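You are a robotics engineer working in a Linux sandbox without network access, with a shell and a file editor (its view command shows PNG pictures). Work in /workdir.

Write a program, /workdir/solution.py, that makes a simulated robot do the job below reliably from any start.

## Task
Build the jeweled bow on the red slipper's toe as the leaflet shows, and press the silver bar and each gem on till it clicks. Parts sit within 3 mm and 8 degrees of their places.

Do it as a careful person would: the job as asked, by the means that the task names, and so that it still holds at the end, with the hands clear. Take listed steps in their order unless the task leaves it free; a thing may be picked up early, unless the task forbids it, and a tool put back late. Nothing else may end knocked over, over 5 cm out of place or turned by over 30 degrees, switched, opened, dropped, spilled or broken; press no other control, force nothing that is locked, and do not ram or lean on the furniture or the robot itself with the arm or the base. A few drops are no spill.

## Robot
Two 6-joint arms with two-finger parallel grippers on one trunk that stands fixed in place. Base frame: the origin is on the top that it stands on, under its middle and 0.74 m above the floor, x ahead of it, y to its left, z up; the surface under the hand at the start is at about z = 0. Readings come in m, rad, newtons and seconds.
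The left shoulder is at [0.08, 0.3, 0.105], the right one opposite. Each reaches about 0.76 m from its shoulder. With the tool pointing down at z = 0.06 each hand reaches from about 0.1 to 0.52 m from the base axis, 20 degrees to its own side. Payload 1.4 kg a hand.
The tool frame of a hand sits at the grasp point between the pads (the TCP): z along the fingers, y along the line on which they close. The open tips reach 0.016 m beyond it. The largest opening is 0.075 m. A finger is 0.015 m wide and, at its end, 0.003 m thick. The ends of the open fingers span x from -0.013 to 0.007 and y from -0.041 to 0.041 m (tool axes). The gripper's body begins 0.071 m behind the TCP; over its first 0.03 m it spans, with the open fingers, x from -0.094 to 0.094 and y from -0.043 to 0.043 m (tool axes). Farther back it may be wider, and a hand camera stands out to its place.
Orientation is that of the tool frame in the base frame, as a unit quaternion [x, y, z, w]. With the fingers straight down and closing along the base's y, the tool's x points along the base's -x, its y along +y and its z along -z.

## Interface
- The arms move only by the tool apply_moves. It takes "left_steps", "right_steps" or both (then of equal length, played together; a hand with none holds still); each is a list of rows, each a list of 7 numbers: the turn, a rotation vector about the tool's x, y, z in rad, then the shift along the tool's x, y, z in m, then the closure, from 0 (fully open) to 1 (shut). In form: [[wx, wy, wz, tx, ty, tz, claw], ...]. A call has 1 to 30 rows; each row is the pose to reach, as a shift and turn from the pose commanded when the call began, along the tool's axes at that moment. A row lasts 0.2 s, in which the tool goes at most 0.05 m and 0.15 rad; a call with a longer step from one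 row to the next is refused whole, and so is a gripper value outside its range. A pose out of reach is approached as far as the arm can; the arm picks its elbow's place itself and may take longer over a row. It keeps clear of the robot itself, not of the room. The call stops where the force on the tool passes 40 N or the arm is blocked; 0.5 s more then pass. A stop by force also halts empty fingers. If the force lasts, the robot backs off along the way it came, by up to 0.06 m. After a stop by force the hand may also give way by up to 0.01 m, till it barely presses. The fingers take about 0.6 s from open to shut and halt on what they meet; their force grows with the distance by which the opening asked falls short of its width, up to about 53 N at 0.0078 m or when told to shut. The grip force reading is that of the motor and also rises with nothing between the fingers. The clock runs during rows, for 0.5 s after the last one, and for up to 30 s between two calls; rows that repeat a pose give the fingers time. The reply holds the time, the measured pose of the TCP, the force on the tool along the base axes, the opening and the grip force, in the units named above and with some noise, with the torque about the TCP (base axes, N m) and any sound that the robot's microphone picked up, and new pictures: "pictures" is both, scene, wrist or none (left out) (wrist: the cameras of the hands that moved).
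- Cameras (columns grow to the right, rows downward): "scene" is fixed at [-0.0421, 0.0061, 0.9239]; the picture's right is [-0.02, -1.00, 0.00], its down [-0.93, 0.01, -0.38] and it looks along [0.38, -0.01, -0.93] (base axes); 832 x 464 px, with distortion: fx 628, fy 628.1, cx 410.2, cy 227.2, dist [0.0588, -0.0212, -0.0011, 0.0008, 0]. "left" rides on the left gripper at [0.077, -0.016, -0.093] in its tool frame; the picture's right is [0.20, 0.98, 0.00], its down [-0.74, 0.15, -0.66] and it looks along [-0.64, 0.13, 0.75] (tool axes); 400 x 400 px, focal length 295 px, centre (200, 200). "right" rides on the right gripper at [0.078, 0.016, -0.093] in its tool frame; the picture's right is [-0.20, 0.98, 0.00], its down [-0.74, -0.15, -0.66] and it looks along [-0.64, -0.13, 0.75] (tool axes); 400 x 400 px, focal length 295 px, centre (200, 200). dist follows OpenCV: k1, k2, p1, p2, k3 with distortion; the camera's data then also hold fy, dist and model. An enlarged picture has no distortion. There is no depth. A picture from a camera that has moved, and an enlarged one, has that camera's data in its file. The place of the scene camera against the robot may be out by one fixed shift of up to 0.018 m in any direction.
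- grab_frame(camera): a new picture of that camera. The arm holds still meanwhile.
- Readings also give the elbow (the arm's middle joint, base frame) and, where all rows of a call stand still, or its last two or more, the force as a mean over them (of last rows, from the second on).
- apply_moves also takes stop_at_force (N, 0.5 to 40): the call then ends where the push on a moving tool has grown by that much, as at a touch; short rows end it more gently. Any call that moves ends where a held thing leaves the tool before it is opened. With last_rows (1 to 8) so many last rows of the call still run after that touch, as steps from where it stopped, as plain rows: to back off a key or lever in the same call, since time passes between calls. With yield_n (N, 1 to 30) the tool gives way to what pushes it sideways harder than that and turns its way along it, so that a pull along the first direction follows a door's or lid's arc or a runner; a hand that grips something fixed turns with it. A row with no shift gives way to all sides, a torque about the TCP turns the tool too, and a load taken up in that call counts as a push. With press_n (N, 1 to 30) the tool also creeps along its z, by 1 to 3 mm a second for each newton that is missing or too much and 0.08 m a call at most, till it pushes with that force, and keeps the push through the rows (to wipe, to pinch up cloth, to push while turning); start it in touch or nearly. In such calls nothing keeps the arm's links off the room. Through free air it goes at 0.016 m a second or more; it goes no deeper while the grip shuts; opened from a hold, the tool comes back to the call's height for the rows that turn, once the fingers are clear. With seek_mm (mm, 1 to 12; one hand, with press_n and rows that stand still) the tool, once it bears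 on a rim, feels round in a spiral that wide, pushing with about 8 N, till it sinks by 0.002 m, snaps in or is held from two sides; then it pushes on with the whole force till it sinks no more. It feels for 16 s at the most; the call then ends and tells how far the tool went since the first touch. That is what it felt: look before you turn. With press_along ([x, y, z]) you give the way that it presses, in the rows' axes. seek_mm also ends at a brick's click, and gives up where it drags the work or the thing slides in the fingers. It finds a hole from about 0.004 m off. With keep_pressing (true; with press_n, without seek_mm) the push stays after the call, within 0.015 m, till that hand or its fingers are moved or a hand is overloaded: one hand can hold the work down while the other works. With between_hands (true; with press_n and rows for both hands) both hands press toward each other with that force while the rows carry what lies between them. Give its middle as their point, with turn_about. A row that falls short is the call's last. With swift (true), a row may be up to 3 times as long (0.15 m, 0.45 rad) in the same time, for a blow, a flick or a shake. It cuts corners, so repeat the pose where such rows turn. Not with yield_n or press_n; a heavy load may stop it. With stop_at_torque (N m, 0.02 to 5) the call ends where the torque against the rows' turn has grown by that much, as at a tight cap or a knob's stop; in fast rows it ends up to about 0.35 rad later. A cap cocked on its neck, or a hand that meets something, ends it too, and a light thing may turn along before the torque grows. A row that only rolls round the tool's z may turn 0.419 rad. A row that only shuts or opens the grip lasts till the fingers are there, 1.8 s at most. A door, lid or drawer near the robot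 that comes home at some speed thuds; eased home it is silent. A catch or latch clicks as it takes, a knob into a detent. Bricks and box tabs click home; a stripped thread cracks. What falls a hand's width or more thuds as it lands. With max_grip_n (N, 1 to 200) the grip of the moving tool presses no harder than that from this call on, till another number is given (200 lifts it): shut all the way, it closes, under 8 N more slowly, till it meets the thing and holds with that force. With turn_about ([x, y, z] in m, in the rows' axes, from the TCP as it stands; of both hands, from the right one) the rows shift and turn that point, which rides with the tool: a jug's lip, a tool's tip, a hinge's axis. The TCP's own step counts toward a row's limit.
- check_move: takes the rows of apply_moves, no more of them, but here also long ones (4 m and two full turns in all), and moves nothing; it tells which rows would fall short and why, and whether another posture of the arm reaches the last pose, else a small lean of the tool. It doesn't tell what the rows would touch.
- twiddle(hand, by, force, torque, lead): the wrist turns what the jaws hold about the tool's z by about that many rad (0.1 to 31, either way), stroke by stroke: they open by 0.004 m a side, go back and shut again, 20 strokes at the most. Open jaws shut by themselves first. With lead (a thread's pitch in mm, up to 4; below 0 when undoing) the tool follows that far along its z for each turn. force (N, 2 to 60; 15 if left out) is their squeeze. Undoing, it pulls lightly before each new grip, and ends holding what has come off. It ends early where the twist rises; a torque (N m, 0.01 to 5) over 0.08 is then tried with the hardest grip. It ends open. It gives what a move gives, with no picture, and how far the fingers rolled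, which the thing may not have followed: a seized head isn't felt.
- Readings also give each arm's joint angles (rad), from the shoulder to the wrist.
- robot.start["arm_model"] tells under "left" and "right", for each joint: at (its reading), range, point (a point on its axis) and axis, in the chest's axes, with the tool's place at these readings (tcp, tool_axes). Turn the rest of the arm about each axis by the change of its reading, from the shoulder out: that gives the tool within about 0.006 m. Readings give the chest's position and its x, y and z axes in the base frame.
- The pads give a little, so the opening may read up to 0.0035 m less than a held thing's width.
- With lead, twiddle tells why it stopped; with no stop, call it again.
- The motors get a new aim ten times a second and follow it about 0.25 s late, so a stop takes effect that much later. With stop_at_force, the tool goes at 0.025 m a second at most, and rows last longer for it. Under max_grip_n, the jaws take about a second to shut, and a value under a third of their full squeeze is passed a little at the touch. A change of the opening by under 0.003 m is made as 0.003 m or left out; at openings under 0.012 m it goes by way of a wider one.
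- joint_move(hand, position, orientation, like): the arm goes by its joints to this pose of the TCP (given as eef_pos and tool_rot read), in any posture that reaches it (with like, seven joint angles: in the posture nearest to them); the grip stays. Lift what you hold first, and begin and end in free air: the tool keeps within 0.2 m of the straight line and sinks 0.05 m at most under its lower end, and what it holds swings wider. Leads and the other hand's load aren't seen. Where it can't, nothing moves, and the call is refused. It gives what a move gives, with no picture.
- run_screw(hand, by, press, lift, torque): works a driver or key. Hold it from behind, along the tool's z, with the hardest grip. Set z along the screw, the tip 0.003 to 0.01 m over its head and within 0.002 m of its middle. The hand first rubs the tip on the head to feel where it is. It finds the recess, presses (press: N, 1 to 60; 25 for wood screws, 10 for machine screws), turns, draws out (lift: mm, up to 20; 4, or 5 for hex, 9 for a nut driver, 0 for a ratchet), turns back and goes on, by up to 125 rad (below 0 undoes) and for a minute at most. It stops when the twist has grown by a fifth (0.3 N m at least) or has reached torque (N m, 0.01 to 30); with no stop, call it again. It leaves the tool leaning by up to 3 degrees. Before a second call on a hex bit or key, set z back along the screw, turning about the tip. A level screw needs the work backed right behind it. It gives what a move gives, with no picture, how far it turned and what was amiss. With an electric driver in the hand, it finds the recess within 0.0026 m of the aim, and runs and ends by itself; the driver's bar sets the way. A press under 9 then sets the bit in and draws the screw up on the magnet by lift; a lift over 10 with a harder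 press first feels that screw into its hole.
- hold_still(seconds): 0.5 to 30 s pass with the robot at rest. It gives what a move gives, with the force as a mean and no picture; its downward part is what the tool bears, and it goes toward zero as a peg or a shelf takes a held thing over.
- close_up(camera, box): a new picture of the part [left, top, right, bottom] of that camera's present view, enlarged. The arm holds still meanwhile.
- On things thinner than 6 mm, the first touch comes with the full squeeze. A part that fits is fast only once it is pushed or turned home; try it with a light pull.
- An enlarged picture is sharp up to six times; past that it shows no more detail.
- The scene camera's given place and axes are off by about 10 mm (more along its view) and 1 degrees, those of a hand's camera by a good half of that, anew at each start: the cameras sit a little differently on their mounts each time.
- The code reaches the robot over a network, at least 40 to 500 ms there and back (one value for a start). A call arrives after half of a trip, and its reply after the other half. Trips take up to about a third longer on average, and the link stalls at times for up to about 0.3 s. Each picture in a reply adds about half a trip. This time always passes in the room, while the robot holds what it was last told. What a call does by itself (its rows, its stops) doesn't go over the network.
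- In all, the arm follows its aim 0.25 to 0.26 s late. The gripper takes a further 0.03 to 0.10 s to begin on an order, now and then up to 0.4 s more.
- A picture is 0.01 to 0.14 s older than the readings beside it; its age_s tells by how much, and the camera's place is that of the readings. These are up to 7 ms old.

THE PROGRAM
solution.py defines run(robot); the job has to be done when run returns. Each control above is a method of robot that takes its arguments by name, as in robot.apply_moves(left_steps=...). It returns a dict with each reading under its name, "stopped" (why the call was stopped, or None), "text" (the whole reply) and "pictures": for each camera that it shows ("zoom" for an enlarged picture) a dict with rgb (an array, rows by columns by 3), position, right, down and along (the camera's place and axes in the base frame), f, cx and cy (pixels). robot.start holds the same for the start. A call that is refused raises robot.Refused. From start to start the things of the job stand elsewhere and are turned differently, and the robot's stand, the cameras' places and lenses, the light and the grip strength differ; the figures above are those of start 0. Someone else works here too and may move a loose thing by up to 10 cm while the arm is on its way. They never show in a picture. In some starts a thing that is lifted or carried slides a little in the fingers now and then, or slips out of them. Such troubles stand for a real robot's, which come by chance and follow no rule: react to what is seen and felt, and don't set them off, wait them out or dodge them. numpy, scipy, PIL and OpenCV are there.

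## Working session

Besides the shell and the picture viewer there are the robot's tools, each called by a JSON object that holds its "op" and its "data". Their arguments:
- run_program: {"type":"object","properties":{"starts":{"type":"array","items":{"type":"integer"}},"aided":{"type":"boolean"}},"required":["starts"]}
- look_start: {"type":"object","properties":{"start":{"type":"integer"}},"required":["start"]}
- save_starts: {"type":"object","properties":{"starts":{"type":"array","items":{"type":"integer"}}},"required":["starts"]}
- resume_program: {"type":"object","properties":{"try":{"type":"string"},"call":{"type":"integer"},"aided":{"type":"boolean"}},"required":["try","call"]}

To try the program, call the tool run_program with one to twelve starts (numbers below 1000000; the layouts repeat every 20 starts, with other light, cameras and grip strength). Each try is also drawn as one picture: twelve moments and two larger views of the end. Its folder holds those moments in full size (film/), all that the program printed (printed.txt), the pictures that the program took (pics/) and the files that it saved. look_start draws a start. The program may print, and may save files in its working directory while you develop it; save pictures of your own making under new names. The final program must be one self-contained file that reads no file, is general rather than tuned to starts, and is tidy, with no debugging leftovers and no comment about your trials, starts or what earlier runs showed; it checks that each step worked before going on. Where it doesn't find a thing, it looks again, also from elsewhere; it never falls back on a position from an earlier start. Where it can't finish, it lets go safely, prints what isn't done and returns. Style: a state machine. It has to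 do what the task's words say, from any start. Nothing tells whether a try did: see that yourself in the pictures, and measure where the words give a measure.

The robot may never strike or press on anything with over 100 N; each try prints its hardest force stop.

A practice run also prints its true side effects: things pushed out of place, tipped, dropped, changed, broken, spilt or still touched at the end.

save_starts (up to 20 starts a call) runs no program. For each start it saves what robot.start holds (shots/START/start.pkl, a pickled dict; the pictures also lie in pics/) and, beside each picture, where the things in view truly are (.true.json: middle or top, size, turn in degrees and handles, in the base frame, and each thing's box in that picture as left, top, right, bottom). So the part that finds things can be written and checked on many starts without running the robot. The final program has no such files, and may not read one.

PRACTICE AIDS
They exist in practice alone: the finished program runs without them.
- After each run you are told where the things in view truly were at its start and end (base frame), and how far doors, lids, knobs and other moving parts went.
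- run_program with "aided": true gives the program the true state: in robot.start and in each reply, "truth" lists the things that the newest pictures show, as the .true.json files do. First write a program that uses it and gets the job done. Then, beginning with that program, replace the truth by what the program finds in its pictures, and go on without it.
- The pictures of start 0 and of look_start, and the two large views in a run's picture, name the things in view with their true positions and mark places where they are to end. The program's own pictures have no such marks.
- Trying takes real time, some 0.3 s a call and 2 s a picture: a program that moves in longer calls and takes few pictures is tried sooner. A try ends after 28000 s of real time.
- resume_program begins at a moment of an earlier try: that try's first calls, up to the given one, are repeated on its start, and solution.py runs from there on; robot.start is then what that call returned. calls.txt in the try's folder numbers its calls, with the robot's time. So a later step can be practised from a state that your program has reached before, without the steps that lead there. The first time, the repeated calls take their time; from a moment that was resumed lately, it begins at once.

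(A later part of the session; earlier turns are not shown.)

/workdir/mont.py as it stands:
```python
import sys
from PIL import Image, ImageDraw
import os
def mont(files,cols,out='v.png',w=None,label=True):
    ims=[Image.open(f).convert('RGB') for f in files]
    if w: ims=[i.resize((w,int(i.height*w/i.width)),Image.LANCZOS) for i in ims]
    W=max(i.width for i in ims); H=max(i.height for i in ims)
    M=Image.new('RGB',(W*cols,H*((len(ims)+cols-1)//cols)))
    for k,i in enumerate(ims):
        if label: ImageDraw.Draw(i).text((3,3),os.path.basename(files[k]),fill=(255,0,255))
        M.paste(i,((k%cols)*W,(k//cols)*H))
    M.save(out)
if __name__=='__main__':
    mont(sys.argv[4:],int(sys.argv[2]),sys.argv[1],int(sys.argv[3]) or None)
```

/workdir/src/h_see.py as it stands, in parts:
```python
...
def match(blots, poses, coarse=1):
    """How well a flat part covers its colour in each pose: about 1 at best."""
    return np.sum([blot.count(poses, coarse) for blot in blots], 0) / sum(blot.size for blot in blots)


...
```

```bash
cd /workdir && sed -n 60,260p runs/043_start2003/trace.txt | cut -c1-190
```

```text
   settle #40 l to [-62.42   0.7   82.28] off [ 0.14 -0.24  1.5  -0.26 -0.29  0.05] F [ 0.7 -1.8  0.8] w 25.0 
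RELEASE step 1 #40 t 96
   line #42 l to [-62.19   0.56 122.78] off [-1.49 -0.06 -1.82 -0.09  0.18 -0.  ] F [-1.6 -0.2 -2.5] w 34.0 
CHECK step 1 #42 t 100
   settle #43 l to [-63.68   0.5  123.95] off [-0.48 -0.41  0.1  -0.22  0.3  -0.  ] F [-1.3  0.5 -0.9] w 60.0 
   look o015 left 1.00 95 moved [ 0.03  0.41  0.2   0.11 -0.02  0.11] 
   stack o016 0.68 162 plate [-62.34  -0.23  -0.28]
THINK step 2 #44 t 102
   plan left cost 2.6 tool x [-0.  1.  0.] z [ 0.  0. -1.] open 34 seat x [-0. -1.  0.] 0.3s
APPROACH step 2 #44 t 102
   travel #46 l to [  75.  -190.    66.8] off [-0.03  3.18  2.41 -0.03 -0.08  1.01] F [-0.9  0.6  0.1] w 34.0 
   look o017 left 1.00 249 moved [-0.32  0.71 -0.09  0.05 -0.04 -0.06] 
   thing o018 small bow 0.98 235 moved [-0.12 -0.48 -0.04  0.06 -0.   -0.02] at [  74.88 -190.48   22.96] tilt 0 yaw -0
PICK step 2 #48 t 113
   settle #49 l to [  74.88 -190.5    48.76] off [ 1.38 -0.1   0.29 -0.13 -0.24  0.17] F [ 1.3 -1.7  0.3] w 34.0 
   settle #50 l to [  74.88 -190.5    36.76] off [-0.61  0.2   0.66 -0.05 -0.01  0.09] F [-1.7  1.1 -0.1] w 34.0 
   line #52 l to [  74.88 -190.5    66.76] off [-0.22  0.2  -7.06  0.55  0.73  0.09] F [-0.7 -0.2 -0.9] w 23.0 
BRING step 2 #52 t 123
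   travel #54 l to [-62.34  -0.54 123.56] off [ 2.88  1.23  1.01  0.12 -0.45 -0.78] F [ 2.2 -0.6  1.4] w 22.8 
ALIGN step 2 #54 t 133
   settle #55 l to [-62.34  -0.54 108.56] off [ 0.93  0.23  1.34  0.25 -0.15  0.04] F [ 0.4  0.1 -1.1] w 22.8 
   look o019 left 0.98 54 moved [-0.5   0.13  0.16 -0.02  0.03 -0.05] 
   held o020 0.48 79 moved [-0.64 -0.35 -0.88  0.32 -1.15  0.75] at [-0.93 -0.35 16.67]
   held o021 0.49 83 moved [ 0.81 -0.51 -2.65  0.49 -0.72  0.6 ] at [ 0.52 -0.51 14.91]
INSERT step 2 #56 t 136
   settle #57 l to [-62.59  -0.85 102.69] off [-0.15  0.16 -0.28 -0.12  0.29 -0.23] F [0.4 0.2 0. ] w 22.8 
   feel #58 [-0.84  2.23 -5.33  0.53  0.77  0.03] F [2.3 0.  0.8]
LOWER step 2 #58 t 143
   settle #59 l to [-63.23   0.59  89.69] off [ 0.77 -0.16  3.2   0.04 -0.65  0.11] F [ 1.5 -1.1  3.2] w 22.8 
RELEASE step 2 #59 t 146
   line #61 l to [-62.34   0.12 124.85] off [-1.63 -0.5  -3.31 -0.21  0.34 -0.03] F [-2.1 -1.7 -2. ] w 31.8 
CHECK step 2 #61 t 149
   settle #62 l to [-63.97  -0.38 124.54] off [-2.23 -0.05 -2.38 -0.26  0.57  0.24] F [-0.3 -2.4 -1.1] w 59.8 
   look o022 left 0.98 93 moved [ 0.02  0.36  0.19  0.01 -0.   -0.09] 
   stack o023 0.52 99 plate [-62.58   0.25   1.  ]
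   stack o024 0.47 98 plate [-62.51  -0.19   1.14]
   stack o025 0.50 106 plate [-62.53  -0.19   1.24]
  !! Trouble('the small bow does not lie in its seat')
RECOVER step 2 #63 t 152
LOCATE step 2 #63 t 152
   travel #64 l to [-88.74  -2.48 161.29] off [ 2.43  4.18  3.91  0.84 -0.74  0.34] F [0.9 0.8 2.7] w 49.8 
   look o026 left 1.00 244 moved [ 1.16  1.38  0.56  0.61 -0.42  0.21] 
   hunt 1 1.03 [-57.95  15.39  53.83] z [-0.47 -0.83  0.29] 0.3s
   thing o027 small bow 0.85 100 moved [ 3.25 -0.19 -4.31 -8.58 -2.82  0.3 ] at [-54.74  15.34  49.81] tilt 67 yaw -20
   travel #68 l to [-84.92  22.36 132.49] off [ 3.28 -0.04  5.41  0.5  -0.87  0.04] F [ 1.9 -0.6  1. ] w 49.8 
   look o028 left 0.90 190 moved [-1.1   0.51 -0.2   0.26  0.32 -0.12] 
   hunt 2 1.00 [-61.9    0.1   76.11] z [ 0.1 -0.   1. ] 0.6s
   thing o029 small bow 0.93 230 moved [-2.13  0.34  2.25 -0.42 -4.54 -0.67] at [-64.27   0.46  78.38] tilt 1 yaw -180
THINK step 2 #70 t 165
   plan left cost 1.9 tool x [ 0.02 -1.   -0.  ] z [-0.1  0.  -1. ] open 34 rest [ -30.  -215.    15.9] tilt 0 0.4s
APPROACH step 2 #70 t 165
   travel #72 l to [-57.64   0.13 119.7 ] off [ 4.48 -0.65  3.6  -0.22 -1.04 -0.78] F [3.  0.  0.6] w 33.8 
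   look o030 left 0.88 59 moved [ 0.57  0.26 -0.21 -0.02 -0.06 -0.07] 
   hunt 3 0.78 [-62.2    1.51  76.75] z [0.09 0.03 1.  ] 1.3s
   thing o031 small bow 0.58 116 moved [ 0.4  -1.95  2.54  0.35 -3.69  1.37] at [-61.99  -0.46  79.3 ] tilt 2 yaw -178
PICK step 2 #74 t 176
   settle #75 l to [-59.89   1.92 102.44] off [ 1.7   0.18  2.09  0.14 -0.5  -0.5 ] F [ 0.3  0.3 -0.7] w 33.8 
   settle #76 l to [-60.97   1.91  90.49] off [ 0.23 -0.51  0.65 -0.08 -0.09  0.07] F [-0.6 -0.3  1.8] w 33.8 
   line #78 l to [-60.66   1.77 121.12] off [-2.57 -0.64 -4.95 -0.22  0.71  0.  ] F [-1.1 -0.9 -5.2] w 23.3 
SET_DOWN step 2 #78 t 189
   travel #80 l to [ -29.86 -214.92   63.35] off [ 2.03  1.17  2.17 -0.17 -0.11  0.76] F [0.  0.5 1.7] w 23.2 
   look o032 left 0.94 225 moved [-0.55  0.46 -0.39 -0.23  0.14  0.16] 
   held o033 0.85 174 moved [ 1.76 -0.11 -0.1   1.83 -2.65  0.07] at [ 1.58 -0.11 17.35]
   settle #82 l to [ -29.86 -214.92   35.07] off [ 2.6  -2.44  8.44 -0.74 -0.67  0.31] F [ 0.2 -0.4  5.7] w 23.2 
   line #84 l to [ -29.86 -214.92   63.35] off [-0.    1.6  -4.74  0.63  0.21  0.35] F [-0.7  1.1 -2.9] w 34.2 
LOCATE step 2 #84 t 210
   travel #85 l to [ -17.65 -204.44  107.98] off [-0.54 -0.08 -6.05  1.11  0.16 -0.5 ] F [-0.1  0.  -2.1] w 50.2 
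   look o034 left 0.89 178 moved [-0.   -0.64 -0.21 -0.09  0.06  0.05] 
   hunt 1 1.06 [ -30.6  -214.22   12.6 ] z [ 0.03 -0.05  1.  ] 0.4s
   thing o035 small bow 0.85 190 moved [ 1.26  3.09  4.31 -3.03 -1.52 -0.34] at [ -29.42 -210.96   16.91] tilt 0 yaw 110
   thing o036 small bow 0.86 201 moved [ 0.34  0.31 -0.02  0.   -0.06  0.15] at [ -29.1  -210.66   17.88] tilt 0 yaw 110
   noticed green gem [ -45.8  -243.17   20.9 ]
   noticed blue gem [  40.33 -294.18    6.  ]
THINK step 2 #87 t 212
   plan left cost 2.6 tool x [0.94 0.35 0.  ] z [ 0.  0. -1.] open 34 seat x [-0. -1.  0.] 0.3s
APPROACH step 2 #87 t 212
   travel #88 l to [ -29.11 -210.65   61.68] off [-0.15  0.32 -0.8   0.14  0.93  1.23] F [ 2.3 -1.9  0.8] w 34.2 
   look o037 left 0.92 190 moved [0.08 0.68 0.11 0.02 0.01 0.04] 
   thing o038 small bow 0.70 145 moved [ 0.1   0.08 -0.01 -0.    0.02 -0.12] at [ -29.   -210.58   17.87] tilt 0 yaw 110
PICK step 2 #90 t 216
   settle #91 l to [ -29.01 -210.58   43.67] off [ 0.68 -0.29 -0.41  0.13  0.21  0.27] F [-1.3  2.3 -0.9] w 34.2 
   settle #92 l to [ -29.01 -210.58   31.67] off [ 0.95 -1.35  1.29 -0.27 -0.2   0.14] F [ 1.3 -1.8  0.5] w 34.2 
   line #94 l to [ -29.01 -210.58   61.67] off [-0.6   0.48 -5.57  0.53  0.38  0.06] F [ 0.2  0.5 -1.8] w 23.0 
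BRING step 2 #94 t 227
   travel #96 l to [-62.98   0.82 123.98] off [ 1.97  0.18  1.16  0.18 -0.41 -0.96] F [ 1.6 -0.8  0.6] w 23.0 
ALIGN step 2 #96 t 240
   settle #97 l to [-62.98   0.82 108.98] off [-0.84 -0.04 -0.55  0.22  0.15  0.19] F [-0.7  0.  -0.4] w 22.8 
   look o039 left 0.45 25 moved [-0.27 -0.05  0.14 -0.05 -0.01 -0.06] NOT LOCATED
   held o040 0.34 65 moved [ 1.56 -0.14 -1.47 -0.43  3.65 -0.03] at [ 1.15 -0.14 16.51]
   held o041 0.36 70 moved [ 2.43 -0.32 -2.68 -1.34  5.22  0.2 ] at [ 2.02 -0.32 15.3 ]
INSERT step 2 #98 t 243
   settle #99 l to [-63.24   1.33 102.55] off [-0.99 -1.81  5.09 -0.51 -0.13 -0.33] F [-1.4  1.7  5.5] w 22.8 
   settle #100 l to [-63.24   1.33 102.55] off [-2.17 -1.81  3.9  -0.37 -0.15  0.08] F [-1.1 -0.1 10. ] w 22.8 
   feel #101 [-2.65 -1.52  4.9  -0.36  0.34  0.01] F [-0.1  0.8 19. ]
RETRY step 2 #101 t 253
   line #102 l to [-65.89  -0.19 112.55] off [ 0.44  0.12 -5.14 -0.02  0.15  0.05] F [-1.3  0.4  3.7] w 22.8 
ALIGN step 2 #102 t 255
   settle #103 l to [-63.24   1.33 107.55] off [-1.16 -1.73 -0.5  -0.52  0.35 -0.15] F [-2.1  3.   8.3] w 22.8 
   look o042 left 0.47 27 moved [-0. -0.  0. -0. -0. -0.] NOT LOCATED
   held o043 0.28 48 moved [ 0.04 -0.14 -0.06 -0.09  1.26 -0.05] at [ 1.2  -0.28 16.45]
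   held o044 0.29 57 moved [ 1.57 -0.55  1.21  1.68  7.49  0.44] at [ 2.73 -0.69 17.73]
INSERT step 2 #104 t 258
   settle #105 l to [-63.4    1.02 102.49] off [-1.63 -1.72  3.62 -0.69 -0.07 -0.1 ] F [-2.   0.5 12.7] w 22.8 
   settle #106 l to [-63.4    1.02 102.49] off [-1.5  -1.85  3.19 -0.62  0.17 -0.  ] F [-1.6  0.7 15.4] w 22.8 
   feel #107 [-2.16 -1.23  4.47 -0.06  0.4   0.03] F [-0.3 -1.3 24.9]
RETRY step 2 #107 t 267
   line #108 l to [-65.56  -0.22 112.49] off [ 0.63 -0.53 -6.5  -0.03  0.04  0.06] F [-2.1 -1.2  8.6] w 22.8 
ALIGN step 2 #108 t 269
   settle #109 l to [-63.4    1.02 107.49] off [-0.77 -1.33 -1.9  -0.16  0.31  0.26] F [-2.6 -1.2 13.4] w 22.8 
   look o045 left 0.50 29 moved [-0. -0.  0. -0. -0. -0.] NOT LOCATED
   held o046 0.32 54 moved [ 0.05 -0.02  0.11  0.16  0.94  0.03] at [ 1.25 -0.3  16.57]
   held o047 0.31 54 moved [-1.15  0.22 -0.8  -0.93 -3.46 -0.12] at [ 0.05 -0.06 15.65]
INSERT step 2 #110 t 272
   settle #111 l to [-63.38   0.79 102.61] off [-0.76 -1.43  2.89 -0.55 -0.24 -0.19] F [-3.7 -0.9 16.5] w 22.8 
   settle #112 l to [-63.38   0.79 102.61] off [-0.84 -1.61  3.   -0.24 -0.24 -0.35] F [-3.1 -1.  19.8] w 22.8 
   feel #113 [-0.82 -1.25  3.56 -0.55  0.4  -0.16] F [-5.5  2.1 24.2]
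RETRY step 2 #113 t 282
   line #114 l to [-64.2   -0.47 112.61] off [-0.01  0.41 -7.49 -0.08  0.71  0.1 ] F [-2.5 -0.2 10.1] w 22.8 
  !! Trouble('the small bow does not go into its seat')
RECOVER step 2 #114 t 283
   line #116 l to [-64.22  -0.06 135.12] off [  6.57   6.4  -21.33   1.98   0.16   0.69] F [-1.8  1.4 -2.3] w 22.8 
SET_DOWN step 2 #116 t 287
   travel #118 l to [-189.49  284.72   47.61] off [ 5.65 13.66  0.91  3.5   0.13  0.04] F [0.5 0.6 2.1] w 22.8 
   look o048 left 0.97 66 moved [ 1.15 -1.35  0.12 -0.05 -0.08 -0.05] 
   held o049 0.85 174 moved [-1.2   0.21  0.64  0.78 -0.95 -0.02] at [ 0.05 -0.09 17.21]
   settle #120 l to [-189.49  284.72   18.18] off [ 5.7  15.2   1.75  3.58 -0.19  0.73] F [-0.8  0.   3. ] w 22.8 
   line #122 l to [-189.44  284.54   47.61] off [ 5.87  9.95 -8.39  2.12 -0.13  0.63] F [-0.9  0.2 -2.7] w 33.8 
LOCATE step 2 #122 t 303
   travel #124 l to [-171.94  302.62   87.27] off [ 5.73  9.7  -2.73  3.35 -0.69  1.33] F [-1.7 -3.6 -1.2] w 49.8 
   look o050 left 0.98 62 moved [-0.73  0.04  0.34  0.08  0.05  0.12] 
   hunt 1 1.05 [-183.49  298.65    9.25] z [-0.07 -0.04  1.  ] 0.4s
   thing o051 small bow 0.87 203 moved [-2.1   0.02 -4.27 -2.27  3.82  1.13] at [-185.39  298.79    4.99] tilt 0 yaw 105
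   thing o052 small bow 0.83 179 moved [-1.02 -0.23  0.07 -0.03  0.13  0.08] at [-186.39  298.58    3.07] tilt 0 yaw 105
THINK step 2 #125 t 306
   plan left cost 2.6 tool x [ 0.96  0.27 -0.  ] z [-0. -0. -1.] open 34 seat x [-0. -1.  0.] 0.2s
APPROACH step 2 #125 t 306
   travel #127 l to [-186.36  298.58   46.87] off [ 4.88 12.46 -2.39  3.32  0.51 -0.03] F [0.4 1.3 0.7] w 33.8 
   look o053 left 0.99 76 moved [ 1.02 -0.32  0.23  0.01 -0.06 -0.09] 
   thing o054 small bow 0.70 149 moved [-0.42 -0.16  0.09 -0.02  0.13  0.45] at [-186.81  298.42    3.16] tilt 0 yaw 106
PICK step 2 #129 t 311
   settle #130 l to [-186.74  298.43   28.96] off [ 6.45 13.84 -2.37  3.15 -0.25  0.71] F [-0.7  0.6  0.8] w 33.8 
   settle #131 l to [-186.75  298.43   16.96] off [ 2.68  7.    7.38  1.77 -0.95 -0.  ] F [ 0.1 -0.7  2.2] w 33.8 
   settle #132 l to [-186.74  298.43   28.96] off [-1.16 -1.84 -1.34 -0.31  0.16  0.01] F [-0.6  0.6 -0.7] w 33.8 
   settle #133 l to [-186.75  298.43   12.96] off [-0.32  1.94  5.33  0.63 -0.06  0.01] F [-0.9 -0.3  2.4] w 33.8 
   line #135 l to [-186.75  298.43   46.96] off [ 0.69 -3.   -5.58 -0.56 -0.11 -0.16] F [ 0.  -0.7 -2.8] w 23.1 
BRING step 2 #135 t 329
   travel #136 l to [-62.98   1.   124.11] off [ 3.13  2.89  0.48  0.48 -0.63  0.62] F [1.3 0.9 2.6] w 23.1 
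ALIGN step 2 #136 t 334
   settle #137 l to [-62.98   1.   109.11] off [ 0.91  0.68  1.57  0.32 -0.36 -0.03] F [-1.4  1.6  1.4] w 23.1 
   look o055 left 0.84 48 moved [ 0.3   0.27 -0.08  0.02  0.01  0.03] 
   held o056 0.43 71 moved [-0.89 -0.18 -1.4   0.48  0.28  0.67] at [-1.16 -0.18 16.71]
   held o057 0.43 72 moved [ 0.76 -0.3  -3.41  0.72  0.85  0.42] at [ 0.49 -0.3  14.7 ]
INSERT step 2 #138 t 338
   settle #139 l to [-63.01   0.03 102.71] off [ 0.22  0.89  7.06  0.67 -0.85 -0.18] F [-1.5  0.7  7.5] w 23.1 
   settle #140 l to [-63.01   0.03 102.71] off [ 0.48  0.27  5.89 -0.04 -0.76 -0.03] F [-0.4  2.6 14.8] w 23.1 
   feel #141 [-0.32 -0.35  5.68  0.26  0.03 -0.11] F [-0.7  2.4 25.9]
RETRY step 2 #141 t 348
   line #142 l to [-63.33  -0.32 112.71] off [ 1.31 -0.25 -4.39 -0.03 -0.11  0.13] F [-1.8  3.5  9.8] w 23.0 
ALIGN step 2 #142 t 349
   settle #143 l to [-63.01   0.03 107.71] off [ 1.65 -0.76  0.15  0.09 -0.29 -0.03] F [-1.   2.3 15.3] w 23.0 
   look o058 left 0.65 49 moved [ 0.08 -1.16  0.24 -0.06  0.02 -0.02] 
   held o059 0.38 64 moved [ 0.14 -0.14 -0.76  0.51 -0.77 -0.41] at [-1.02 -0.32 15.95]
   held o060 0.39 64 moved [ 1.9  -0.34 -2.88  1.03 -0.22 -0.55] at [ 0.74 -0.52 13.84]
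INSERT step 2 #144 t 352
   settle #145 l to [-63.03   0.39 101.97] off [ 1.21 -2.    5.9  -0.66 -0.66  0.16] F [-1.1  2.2 20.5] w 23.0 
   settle #146 l to [-63.03   0.39 101.97] off [ 0.73 -2.44  5.08 -0.59 -0.58 -0.08] F [-0.7  3.  24.6] w 23.0 
   feel #147 [ 1.01 -2.58  5.21 -1.14 -0.33  0.07] F [-0.1  2.4 32.7]
RETRY step 2 #147 t 362
   line #148 l to [-62.02  -2.19 111.98] off [ 1.2   0.17 -5.03  0.11 -0.31  0.14] F [-1.6  3.1 18.8] w 23.1 
ALIGN step 2 #148 t 364
   settle #149 l to [-63.03   0.39 106.97] off [ 2.58 -1.95 -0.42 -1.14 -0.64  0.23] F [-0.7 -0.1 23.4] w 23.1 
   look o061 left 0.63 59 moved [ 0.59 -0.    0.97 -0.07 -0.11  0.01] 
   held o062 0.10 24 moved [ 1.32 -0.22 -0.45 -0.26 -5.38 -0.4 ] at [ 0.3  -0.54 15.5 ]
   held o063 0.22 54 moved [  1.54  -0.2    1.04  -1.55 -12.49  -0.56] at [ 0.52 -0.52 17.  ]
INSERT step 2 #150 t 367
   settle #151 l to [-63.32   3.15 101.39] off [ 2.08 -4.62  5.53 -1.6  -0.65  0.39] F [ 0.4  2.1 28. ] w 23.1 
   settle #152 l to [-63.32   3.15 101.39] off [ 1.93 -4.47  5.31 -1.91 -0.81  0.15] F [ 1.4  1.2 32.4] w 23.1 
   #153 HEARD None STOPPED stopped in row 3 (left hand): the force on the tool passed its limit at 41 N (the readings are from after the stop); the commanded pose is now the measured one w 2
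  !! Trouble('the left arm was stopped: stopped in row 3 (left hand): the force on the tool passed its limit at 41 N (the readings are from after the stop); the commanded pose is now the mea
RECOVER step 2 #153 t 375
SET_DOWN step 2 #154 t 376
   travel #156 l to [-188.49  286.28   46.39] off [ 6.27 11.14 13.03  2.91 -0.8  -0.12] F [1.  0.8 2.7] w 23.1 
   look o064 left 0.99 97 moved [ 1.19  0.49 -0.49  0.13 -0.07 -0.1 ] 
   held o065 0.85 212 moved [-0.82  0.42 -0.31 -1.88  0.15 -0.  ] at [-0.52 -0.12 15.19]
   settle #158 l to [-188.49  286.28   15.9 ] off [ 4.54 12.47  8.47  2.47 -0.14 -0.57] F [-0.2 -0.6 -0.4] w 23.1 
   line #160 l to [-188.31  285.96   46.38] off [ 3.74  9.95  3.21  1.86  0.04 -0.59] F [ 0.8  3.7 -2. ] w 34.1 
LOCATE step 2 #160 t 392
   travel #162 l to [-193.99  287.48   94.37] off [ 3.14  8.21  3.05  1.56  0.48 -1.03] F [ 0.8 -0.1 -1.7] w 50.0 
   look o066 left 1.00 129 moved [-0.56  0.02 -0.4  -0.    0.05 -0.01] 
   hunt 1 1.09 [-182.55  300.3    -2.3 ] z [-0.08 -0.01  1.  ] 0.5s
   thing o067 small bow 0.90 201 moved [-1.43 -1.88  3.59  0.47  3.95  1.03] at [-183.77  298.39    1.29] tilt 1 yaw -61
   thing o068 small bow 0.91 205 moved [-0.45 -0.52 -0.01  0.02 -0.01  0.21] at [-184.2   297.91    2.99] tilt 0 yaw -61
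THINK step 2 #164 t 396
   plan left cost 2.5 tool x [-0.87 -0.49 -0.  ] z [ 0.  0. -1.] open 34 seat x [-0. -1.  0.] 0.1s
APPROACH step 2 #164 t 396
   travel #166 l to [-184.2   297.9    46.79] off [ 5.51  8.54  9.43  2.36 -0.64  0.27] F [-1.7 -3.9 -0.1] w 34.1 
   look o069 left 1.00 99 moved [-0.38  0.06 -0.46 -0.05  0.01  0.1 ] 
   thing o070 small bow 0.92 227 moved [ 0.62  0.82  0.01  0.   -0.01 -0.12] at [-183.58  298.74    3.01] tilt 0 yaw -61
PICK step 2 #168 t 402
   settle #169 l to [-183.58  298.73   28.81] off [ 4.47 12.35  9.68  2.84  0.01 -0.44] F [ 0.1 -0.6  0.1] w 34.1 
   settle #170 l to [-183.58  298.73   28.81] off [ 0.23 -0.71 -1.   -0.27 -0.06 -0.14] F [ 0.  -0.7  0.3] w 34.1 
```

```bash
cd /workdir && ls runs/043_start2003 | head -100 | tr '\n' ' '; cat dev/t41.py; cat dev/t42.py; cat src/c_shapes.py | sed -n 1,40p
```

```text
calls.txt film film.png log.pkl meas.pkl o001_look.jpg o002_look.jpg o003_look.jpg o004_stack.jpg o005_look.jpg o006_thing.jpg o007_look.jpg o008_held.jpg o009_look.jpg o010_stack.jpg o011_look.jpg o012_thing.jpg o013_look.jpg o014_held.jpg o015_look.jpg o016_stack.jpg o017_look.jpg o018_thing.jpg o019_look.jpg o020_held.jpg o021_held.jpg o022_look.jpg o023_stack.jpg o024_stack.jpg o025_stack.jpg o026_look.jpg o027_thing.jpg o028_look.jpg o029_thing.jpg o030_look.jpg o031_thing.jpg o032_look.jpg o033_held.jpg o034_look.jpg o035_thing.jpg o036_thing.jpg o037_look.jpg o038_thing.jpg o039_look.jpg o040_held.jpg o041_held.jpg o042_look.jpg o043_held.jpg o044_held.jpg o045_look.jpg o046_held.jpg o047_held.jpg o048_look.jpg o049_held.jpg o050_look.jpg o051_thing.jpg o052_thing.jpg o053_look.jpg o054_thing.jpg o055_look.jpg o056_held.jpg o057_held.jpg o058_look.jpg o059_held.jpg o060_held.jpg o061_look.jpg o062_held.jpg o063_held.jpg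 o064_look.jpg o065_held.jpg o066_look.jpg o067_thing.jpg o068_thing.jpg o069_look.jpg o070_thing.jpg o071_look.jpg o072_held.jpg o073_held.jpg o074_look.jpg o075_stack.jpg o076_stack.jpg o077_stack.jpg o078_look.jpg o079_thing.jpg o080_look.jpg o081_thing.jpg o082_look.jpg o083_look.jpg o084_look.jpg o085_look.jpg o086_look.jpg o087_look.jpg o088_look.jpg o089_look.jpg o090_thing.jpg o091_look.jpg o092_thing.jpg o093_look.jpg o094_thing.jpg o095_look.jpg import glob,re,collections,sys,numpy as np
D=collections.defaultdict(list)
for f in sorted(sum((glob.glob('/workdir/runs/%s_*/trace.txt'%r) for r in sys.argv[1:]),[])):
    run=f.split('/')[-2].replace('_start','/'); state=None; cur={}
    def flush():
        for k,v in cur.items(): D[k].append((max(v)[0],max(v)[1],run))
        cur.clear()
    for l in open(f):
        m=re.match(r'([A-Z_]+) step (\d)',l)
        if m: flush(); state=m[1]; st=int(m[2]); name=['ribbon','large','small','bar','red','green','green','blue','blue','-'][st]; continue
        m=re.match(r'\s+(look|thing|held|stack) (o\d+) [a-z ]*([\d.]+) (\d+)',l)
        if m:
            s,n=float(m[3]),int(m[4]); v=s if m[1] in('held','look') or (m[1]=='thing' and st>3 and state!='CHECK') else s-12/max(n,1)
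            cur.setdefault((state,m[1],name if m[1]!='look' else ''),[]).append((v,m[2]))
    flush()
for k in sorted(D):
    v=sorted(D[k]); print('%-26s n%4d med %.2f low:'%(' '.join(k),len(v),v[len(v)//2][0]),'  '.join('%.2f %s %s'%(a,c,b) for a,b,c in v[:3]))
import sys; sys.path.insert(0,'/workdir/dev')
from lib import *
M=pickle.load(open('/workdir/runs/040_start701/meas.pkl','rb'))
def mk(v):
    V=View.__new__(View); V.rgb=v['rgb'].astype(np.float32); V.f=v['f']; V.centre=v['centre']; V.size=np.array(V.rgb.shape[1::-1]); V.set_white(v['white']); return V
SH=dict(INSOLE=INSOLE,BOARD=BOARD,TABLE=TABLE,SLIPPER=SLIPPER,LEAFLET=LEAFLET,PALM=PALM,F0=FINGERS[0],F1=FINGERS[1],RIBBON=RIBBON.shape,LARGE_BOW=LARGE_BOW.shape,SMALL_BOW=SMALL_BOW.shape,BAR=BAR.shape,RED_GEM=RED_GEM.shape,GREEN_GEM=GREEN_GEM.shape,BLUE_GEM=BLUE_GEM.shape)
m=M[18]; V=mk(m['views'][0]); parts=[(SH[n],T) for n,T in m['parts']]; others=[(SH[n],T) for n,T in m['others']]
ims=[wire(draw(V),V,SMALL_BOW.shape,m['T'])]
for wide in (True,False):
    f=measure(V,m['T'],m['prior'],parts,others,wide); print(wide,f.share,f.points,(inv(m['T'])@f.T)[:3,3]*1e3)
    ims.append(wire(draw(V),V,SMALL_BOW.shape,f.T))
pr=about(SMALL_BOW.shape.middle,(0.1,0.1,2),(2,2,2))
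f=measure(V,m['T'],pr,parts,others); print(f.share,f.points,(inv(m['T'])@f.T)[:3,3]*1e3)
ims.append(wire(draw(V),V,SMALL_BOW.shape,f.T))
sheet(ims,2,'/workdir/v.png')

# ---------------------------------------------------------------- shapes

# Shares of red, green and blue in each surface, with the board's grey as white.
TINTS = {
    "board": (0.333, 0.333, 0.333), "pad": (0.354, 0.333, 0.313), "wood": (0.44, 0.33, 0.23),
    "silver": (0.34, 0.328, 0.332), "paper": (0.35, 0.33, 0.32), "finger": (0.34, 0.33, 0.33),
    "red": (0.69, 0.16, 0.15), "gold": (0.556, 0.403, 0.041), "blue": (0.09, 0.29, 0.62),
    "green": (0.06, 0.68, 0.26), "other": (0.333, 0.333, 0.333),
}
PAINT = {name: i for i, name in enumerate(TINTS)}
TINT = np.array(list(TINTS.values()))


class Shape:
    """Convex pieces, each given as (corners in mm, paint) or (corners, paint, False) if its
    outline is too rough to be measured. Glossy faces mirror their background when seen aslant."""

    def __init__(self, pieces, glossy=False):
        self.glossy = glossy
        planes, ends, faces, spans, owner, self.first, self.corners = [], [], [], [], [], [], []
        for k, piece in enumerate(pieces):
            X = np.asarray(piece[0], float) * MM
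            hull = ConvexHull(X)
            keep = np.unique(np.round(hull.equations * [1, 1, 1, 1e3], 3), axis=0, return_index=True)[1]
            self.first.append(len(planes))
            self.corners.append(X[hull.vertices])
            planes.extend(hull.equations[keep])
            for i, others in enumerate(hull.neighbors if len(piece) == 2 else []):
                for c, j in enumerate(others):
                    n, m = hull.equations[i, :3], hull.equations[j, :3]
                    if j > i and n @ m < 0.9999:
                        a, b = X[np.delete(hull.simplices[i], c)]
                        cuts = np.linspace(a, b, int(np.linalg.norm(b - a) / 0.012) + 2)
                        on = np.abs(X @ hull.equations[[i, j], :3].T + hull.equations[[i, j], 3]) < 1e-6
                        away = np.linalg.norm(np.cross(X - a, unit(b - a)), axis=1)
                        for pair in zip(cuts, cuts[1:]):
                            ends.append(pair)
                            spans.append((on * away[:, None]).max(0))
                            faces.append((n, m))
```

```bash
cd /workdir && R=runs/043_start2003 && python3 mont.py v.png 3 520 $R/o019_look.jpg $R/o020_held.jpg $R/o023_stack.jpg $R/o039_look.jpg $R/o040_held.jpg $R/o055_look.jpg
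```

```text
(no output)
```

View /workdir/v.png

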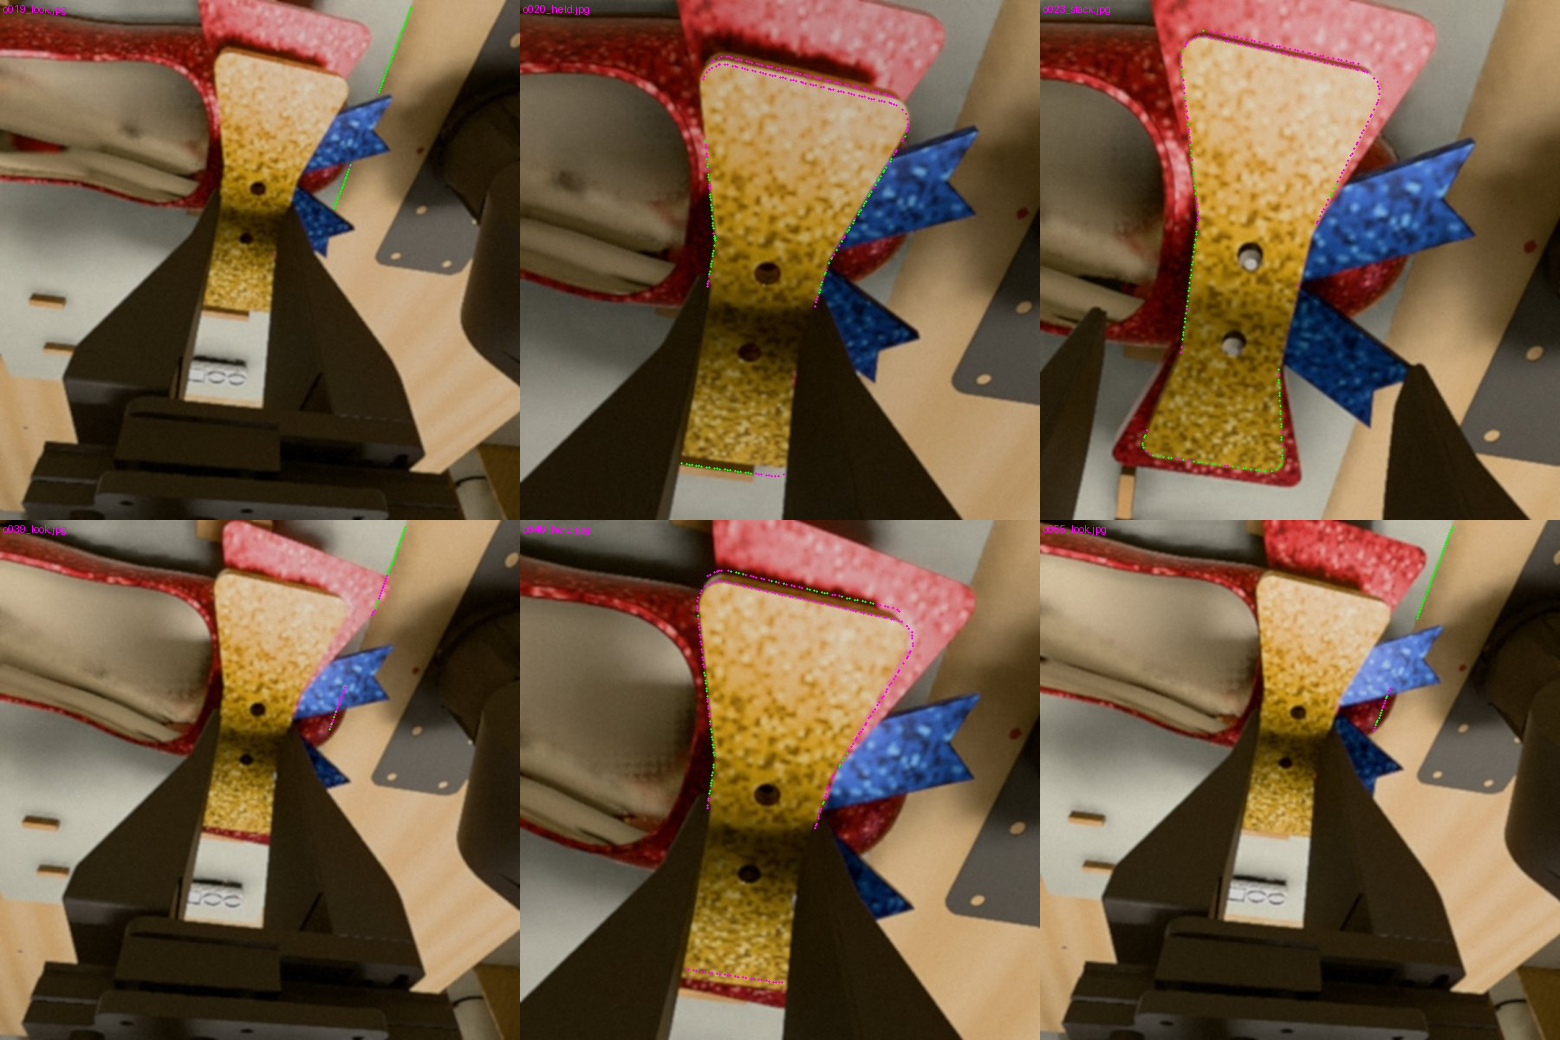

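```bash
cd /workdir && python3 dev/t41.py 038 039 040 041 | cut -c1-170; cat > dev/t47.py <<'E'
import glob,re,sys,numpy as np,collections
D=collections.defaultdict(list)
for f in sorted(sum((glob.glob('/workdir/runs/%s_*/trace.txt'%r) for r in sys.argv[1:]),[])):
    run=f.split('/')[-2].replace('_start','/'); state=None
    for l in open(f):
        m=re.match(r'([A-Z_]+) step (\d)',l)
        if m: state=m[1]; k=0; st=int(m[2]); continue
        m=re.match(r'\s+settle #(\d+) . to \[(.*?)\] off \[(.*?)\] F \[(.*?)\]',l)
        if m:
            off=np.array(m[3].split(),float); F=np.array(m[4].split(),float)
            D[state,min(k,2),st>3].append((np.linalg.norm(F),F[2],off[2],run,m[1])); k+=1
for k in sorted(D):
    v=sorted(D[k]); a=np.array([x[:3] for x in v])
    print(k,len(v),'|F| 50/95/99 %.1f %.1f %.1f'%tuple(np.percentile(a[:,0],[50,95,99])),'top',['%.1f z%.1f off%.1f %s#%s'%x for x in v[-2:]],'maxoff %.1f'%a[:,2].max())
E
python3 dev/t47.py 038 039 040 041; grep -n "def tamping" -A28 src/i_plan.py
```

```text
ALIGN held bar             n  48 med 0.92 low: 0.80 038/502 o027  0.82 038/603 o027  0.83 039/606 o028
ALIGN held blue            n  98 med 0.84 low: 0.43 040/605 o092  0.47 039/605 o116  0.51 039/602 o062
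ALIGN held green           n  96 med 0.74 low: 0.48 039/608 o061  0.58 038/507 o046  0.58 039/608 o074
ALIGN held large           n  48 med 0.88 low: 0.75 038/517 o014  0.77 038/502 o014  0.79 039/613 o014
ALIGN held red             n  48 med 0.92 low: 0.83 038/603 o035  0.84 041/801 o033  0.84 040/706 o035
ALIGN held ribbon          n  48 med 0.87 low: 0.75 040/715 o009  0.78 038/518 o008  0.78 039/615 o008
ALIGN held small           n  48 med 0.84 low: 0.46 039/608 o020  0.61 038/603 o021  0.64 040/708 o021
ALIGN look                 n 434 med 0.97 low: 0.76 039/611 o013  0.77 038/519 o013  0.78 038/514 o013
ALIGN stack bar            n  48 med 0.78 low: 0.50 039/605 o029  0.50 041/709 o028  0.53 039/617 o028
ALIGN stack blue           n  98 med 0.71 low: 0.51 039/618 o057  0.51 041/717 o072  0.53 039/611 o061
ALIGN stack green          n  96 med 0.75 low: 0.51 040/710 o044  0.51 038/517 o043  0.52 041/717 o042
ALIGN stack red            n  48 med 0.85 low: 0.67 040/715 o055  0.70 039/613 o036  0.70 039/615 o054
APPROACH look              n 530 med 0.99 low: 0.47 039/605 o023  0.61 040/605 o023  0.64 039/605 o101
APPROACH thing bar         n  49 med 0.77 low: 0.62 038/517 o025  0.63 039/612 o024  0.63 040/705 o024
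APPROACH thing blue        n 148 med 0.96 low: 0.91 038/509 o059  0.91 038/600 o064  0.92 039/611 o058
APPROACH thing green       n 103 med 0.91 low: 0.82 040/706 o040  0.83 039/617 o041  0.84 039/612 o040
APPROACH thing large       n  48 med 0.88 low: 0.84 041/801 o012  0.84 039/618 o012  0.85 040/713 o012
APPROACH thing red         n  65 med 0.99 low: 0.84 038/604 o037  0.88 040/708 o033  0.90 041/717 o032
APPROACH thing ribbon      n  48 med 0.77 low: 0.69 038/517 o006  0.69 041/717 o006  0.70 040/704 o006
APPROACH thing small       n  62 med 0.90 low: 0.17 040/701 o073  0.25 040/701 o071  0.29 040/701 o069
CHECK look                 n 157 med 0.96 low: 0.52 039/605 o015  0.54 040/605 o015  0.76 039/605 o021
CHECK stack blue           n   2 med 0.83 low: 0.69 040/700 o081  0.83 041/718 o071
CHECK stack green          n  11 med 0.71 low: 0.56 040/710 o050  0.58 038/510 o051  0.65 039/605 o050
CHECK stack large          n  48 med 0.86 low: 0.72 039/605 o016  0.76 040/605 o016  0.76 040/700 o016
CHECK stack ribbon         n  48 med 0.79 low: 0.60 041/703 o010  0.70 041/718 o010  0.72 041/719 o010
CHECK stack small          n  48 med 0.82 low: 0.59 039/608 o024  0.61 041/717 o023  0.62 041/709 o023
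CHECK thing blue           n   2 med 0.54 low: 0.48 040/700 o082  0.54 041/718 o072
CHECK thing green          n  11 med 0.60 low: 0.38 041/701 o048  0.44 040/713 o048  0.46 040/701 o127
EXAMINE look               n  32 med 0.97 low: 0.86 040/605 o046  0.93 041/701 o044  0.94 040/712 o036
EXAMINE stack blue         n  13 med 0.64 low: 0.56 039/618 o061  0.60 040/700 o068  0.61 040/700 o070
EXAMINE stack green        n  17 med 0.70 low: 0.46 038/510 o047  0.55 041/711 o052  0.55 040/710 o046
EXAMINE stack red          n   2 med 0.88 low: 0.72 040/712 o037  0.88 039/612 o036
INSPECT look               n  48 med 1.00 low: 0.88 040/605 o003  0.89 039/605 o003  0.98 041/703 o001
INSPECT stack ribbon       n  48 med 0.90 low: 0.74 040/701 o004  0.75 040/704 o004  0.76 039/601 o004
LOCATE look                n 324 med 0.98 low: 0.86 040/605 o094  0.86 039/605 o119  0.88 041/707 o034
LOCATE thing bar           n   1 med 0.89 low: 0.89 038/604 o028
LOCATE thing blue          n 144 med 0.96 low: 0.85 039/617 o061  0.86 039/605 o120  0.89 039/605 o084
LOCATE thing green         n 105 med 0.90 low: 0.74 040/710 o057  0.76 040/701 o117  0.79 039/617 o039
LOCATE thing red           n  66 med 0.99 low: 0.49 039/616 o029  0.91 040/713 o029  0.91 039/613 o031
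LOCATE thing small         n   8 med 0.58 low: 0.40 040/701 o057  0.44 040/701 o063  0.48 040/701 o048
SEARCH look                n  37 med 1.00 low: 0.94 038/603 o072  0.95 041/707 o029  0.95 039/616 o032
SET_DOWN held blue         n  46 med 0.92 low: 0.79 040/715 o092  0.87 040/712 o067  0.87 038/507 o072
SET_DOWN held green        n   6 med 0.90 low: 0.85 040/605 o055  0.89 039/605 o060  0.89 039/615 o081
SET_DOWN held red          n  17 med 0.94 low: 0.86 040/704 o033  0.90 040/708 o035  0.90 040/715 o048
SET_DOWN held small        n   7 med 0.84 low: 0.71 040/701 o044  0.72 040/701 o083  0.76 040/701 o053
SET_DOWN look              n  76 med 0.98 low: 0.60 040/605 o054  0.65 040/605 o084  0.86 040/715 o041
TAMP look                  n  13 med 0.98 low: 0.70 039/605 o052  0.96 040/713 o049  0.97 040/701 o128
THINK look                 n  10 med 1.00 low: 0.90 040/701 o021  0.97 039/605 o080  0.98 039/612 o055
('ALIGN', 0, False) 192 |F| 50/95/99 1.2 3.4 4.3 top ['4.5 z-2.0 off-1.5 040/706#59', '4.6 z-2.5 off-0.9 038/600#81'] maxoff 1.2
('ALIGN', 0, True) 242 |F| 50/95/99 1.2 3.0 5.0 top ['5.6 z1.0 off-1.1 041/806#133', '10.4 z-4.9 off-0.0 040/706#120'] maxoff 2.2
('CHECK', 0, False) 144 |F| 50/95/99 1.2 3.4 6.3 top ['6.8 z-2.8 off1.3 038/600#46', '9.0 z2.4 off-0.2 040/700#67'] maxoff 1.3
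('CHECK', 0, True) 13 |F| 50/95/99 1.0 2.6 3.1 top ['2.3 z-1.4 off-0.5 039/605#130', '3.2 z-1.9 off-1.3 040/710#153'] maxoff 1.3
('INSERT', 0, False) 218 |F| 50/95/99 1.2 2.6 3.5 top ['3.6 z-2.4 off-0.7 041/717#74', '4.4 z0.8 off-0.0 038/507#77'] maxoff 1.5
('INSERT', 0, True) 249 |F| 50/95/99 1.3 3.0 5.6 top ['7.3 z2.3 off-0.3 038/600#107', '11.0 z2.5 off-1.9 040/706#123'] maxoff 2.1
('INSERT', 1, False) 53 |F| 50/95/99 1.4 3.0 7.4 top ['4.3 z-1.1 off-0.3 040/706#62', '10.6 z2.6 off-1.7 038/600#22'] maxoff 1.7
('INSERT', 1, True) 249 |F| 50/95/99 1.4 3.5 5.2 top ['6.3 z2.6 off0.7 041/806#163', '6.5 z3.8 off0.6 038/600#152'] maxoff 2.4
('INSERT', 2, True) 62 |F| 50/95/99 1.5 3.5 4.2 top ['3.8 z-1.0 off1.8 040/700#211', '4.7 z3.5 off2.7 041/719#156'] maxoff 2.7
('LOWER', 0, False) 144 |F| 50/95/99 1.6 3.1 4.3 top ['4.4 z3.2 off1.5 038/503#61', '4.7 z1.1 off1.2 038/507#23'] maxoff 3.1
('PICK', 0, False) 200 |F| 50/95/99 1.4 4.8 7.6 top ['8.2 z1.7 off0.9 041/801#53', '10.2 z-2.8 off-0.2 038/514#50'] maxoff 5.0
('PICK', 0, True) 312 |F| 50/95/99 1.5 5.1 6.9 top ['9.5 z2.6 off2.6 038/519#139', '9.8 z-3.5 off-2.1 038/600#99'] maxoff 5.7
('PICK', 1, False) 200 |F| 50/95/99 1.3 4.1 6.1 top ['6.5 z2.0 off2.4 038/518#52', '9.0 z-3.2 off-3.1 041/719#51'] maxoff 2.8
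('PICK', 1, True) 312 |F| 50/95/99 1.4 4.8 7.2 top ['7.9 z1.0 off3.2 041/717#108', '11.8 z1.1 off1.7 038/517#177'] maxoff 8.6
('PICK', 2, False) 34 |F| 50/95/99 2.2 7.0 7.7 top ['7.3 z-1.0 off-0.3 038/514#53', '7.9 z-2.1 off-4.0 038/502#53'] maxoff 3.6
('PICK', 2, True) 313 |F| 50/95/99 2.0 6.9 11.1 top ['11.7 z-3.3 off-4.0 041/719#144', '15.8 z-3.2 off1.8 041/719#142'] maxoff 12.7
('SET_DOWN', 0, False) 7 |F| 50/95/99 4.3 5.7 6.0 top ['4.8 z2.7 off8.0 040/701#104', '6.1 z5.6 off8.8 040/701#122'] maxoff 9.9
('SET_DOWN', 0, True) 69 |F| 50/95/99 1.6 4.3 4.5 top ['4.5 z1.0 off0.3 039/615#289', '4.5 z2.8 off-0.6 040/701#352'] maxoff 4.6
('TAMP', 0, True) 13 |F| 50/95/99 1.3 3.3 3.5 top ['3.2 z0.3 off0.8 040/700#233', '3.5 z1.5 off0.4 041/718#202'] maxoff 1.2
('TAMP', 1, True) 13 |F| 50/95/99 2.6 4.0 4.2 top ['3.7 z2.7 off2.8 040/701#310', '4.3 z3.9 off2.8 039/608#180'] maxoff 3.6
284:def tamping(arm, thing, seat):
285-    """A pose in which the shut fingertips rest on the middle of a thing in its seat, and the point of
286-    the tool that touches it."""
287-    top = carry(seat, [0, 0, thing.shape.high[2] if thing.kind.gem else 0.0055])
288-    angles = grid(np.arange(0, 360, 15), [0, -8, 8, -16, 16]) * DEG
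289-    tips = np.c_[-np.sign(angles[:, 1]) * 0.0045, 0 * angles[:, 1], 0 * angles[:, 1] + TIP]
290-    poses = np.array([frame(pointing(*a), top - pointing(*a) @ tip) for a, tip in zip(angles, tips)])
291-    cost = strain(arm, poses, 0.02) + 30 * np.abs(angles[:, 1])
292-    cost += np.nan_to_num(np.abs(arm.joints(poses) - arm.q).sum(1))
293-    cost += np.maximum(0.004 - hand_gaps(arm, lifted(poses, 0.002), np.zeros(len(poses)), [thing]), 0) / 0.0005
294-    for k in np.argsort(cost)[:12]:
295-        if np.isfinite(cost[k]) and reachable(arm, lifted(poses[k], 0.002), 0, 0.02, [thing]):
296-            return poses[k], tips[k]
297-    raise Trouble(f"the fingertips do not reach the {thing.kind.name}")
```

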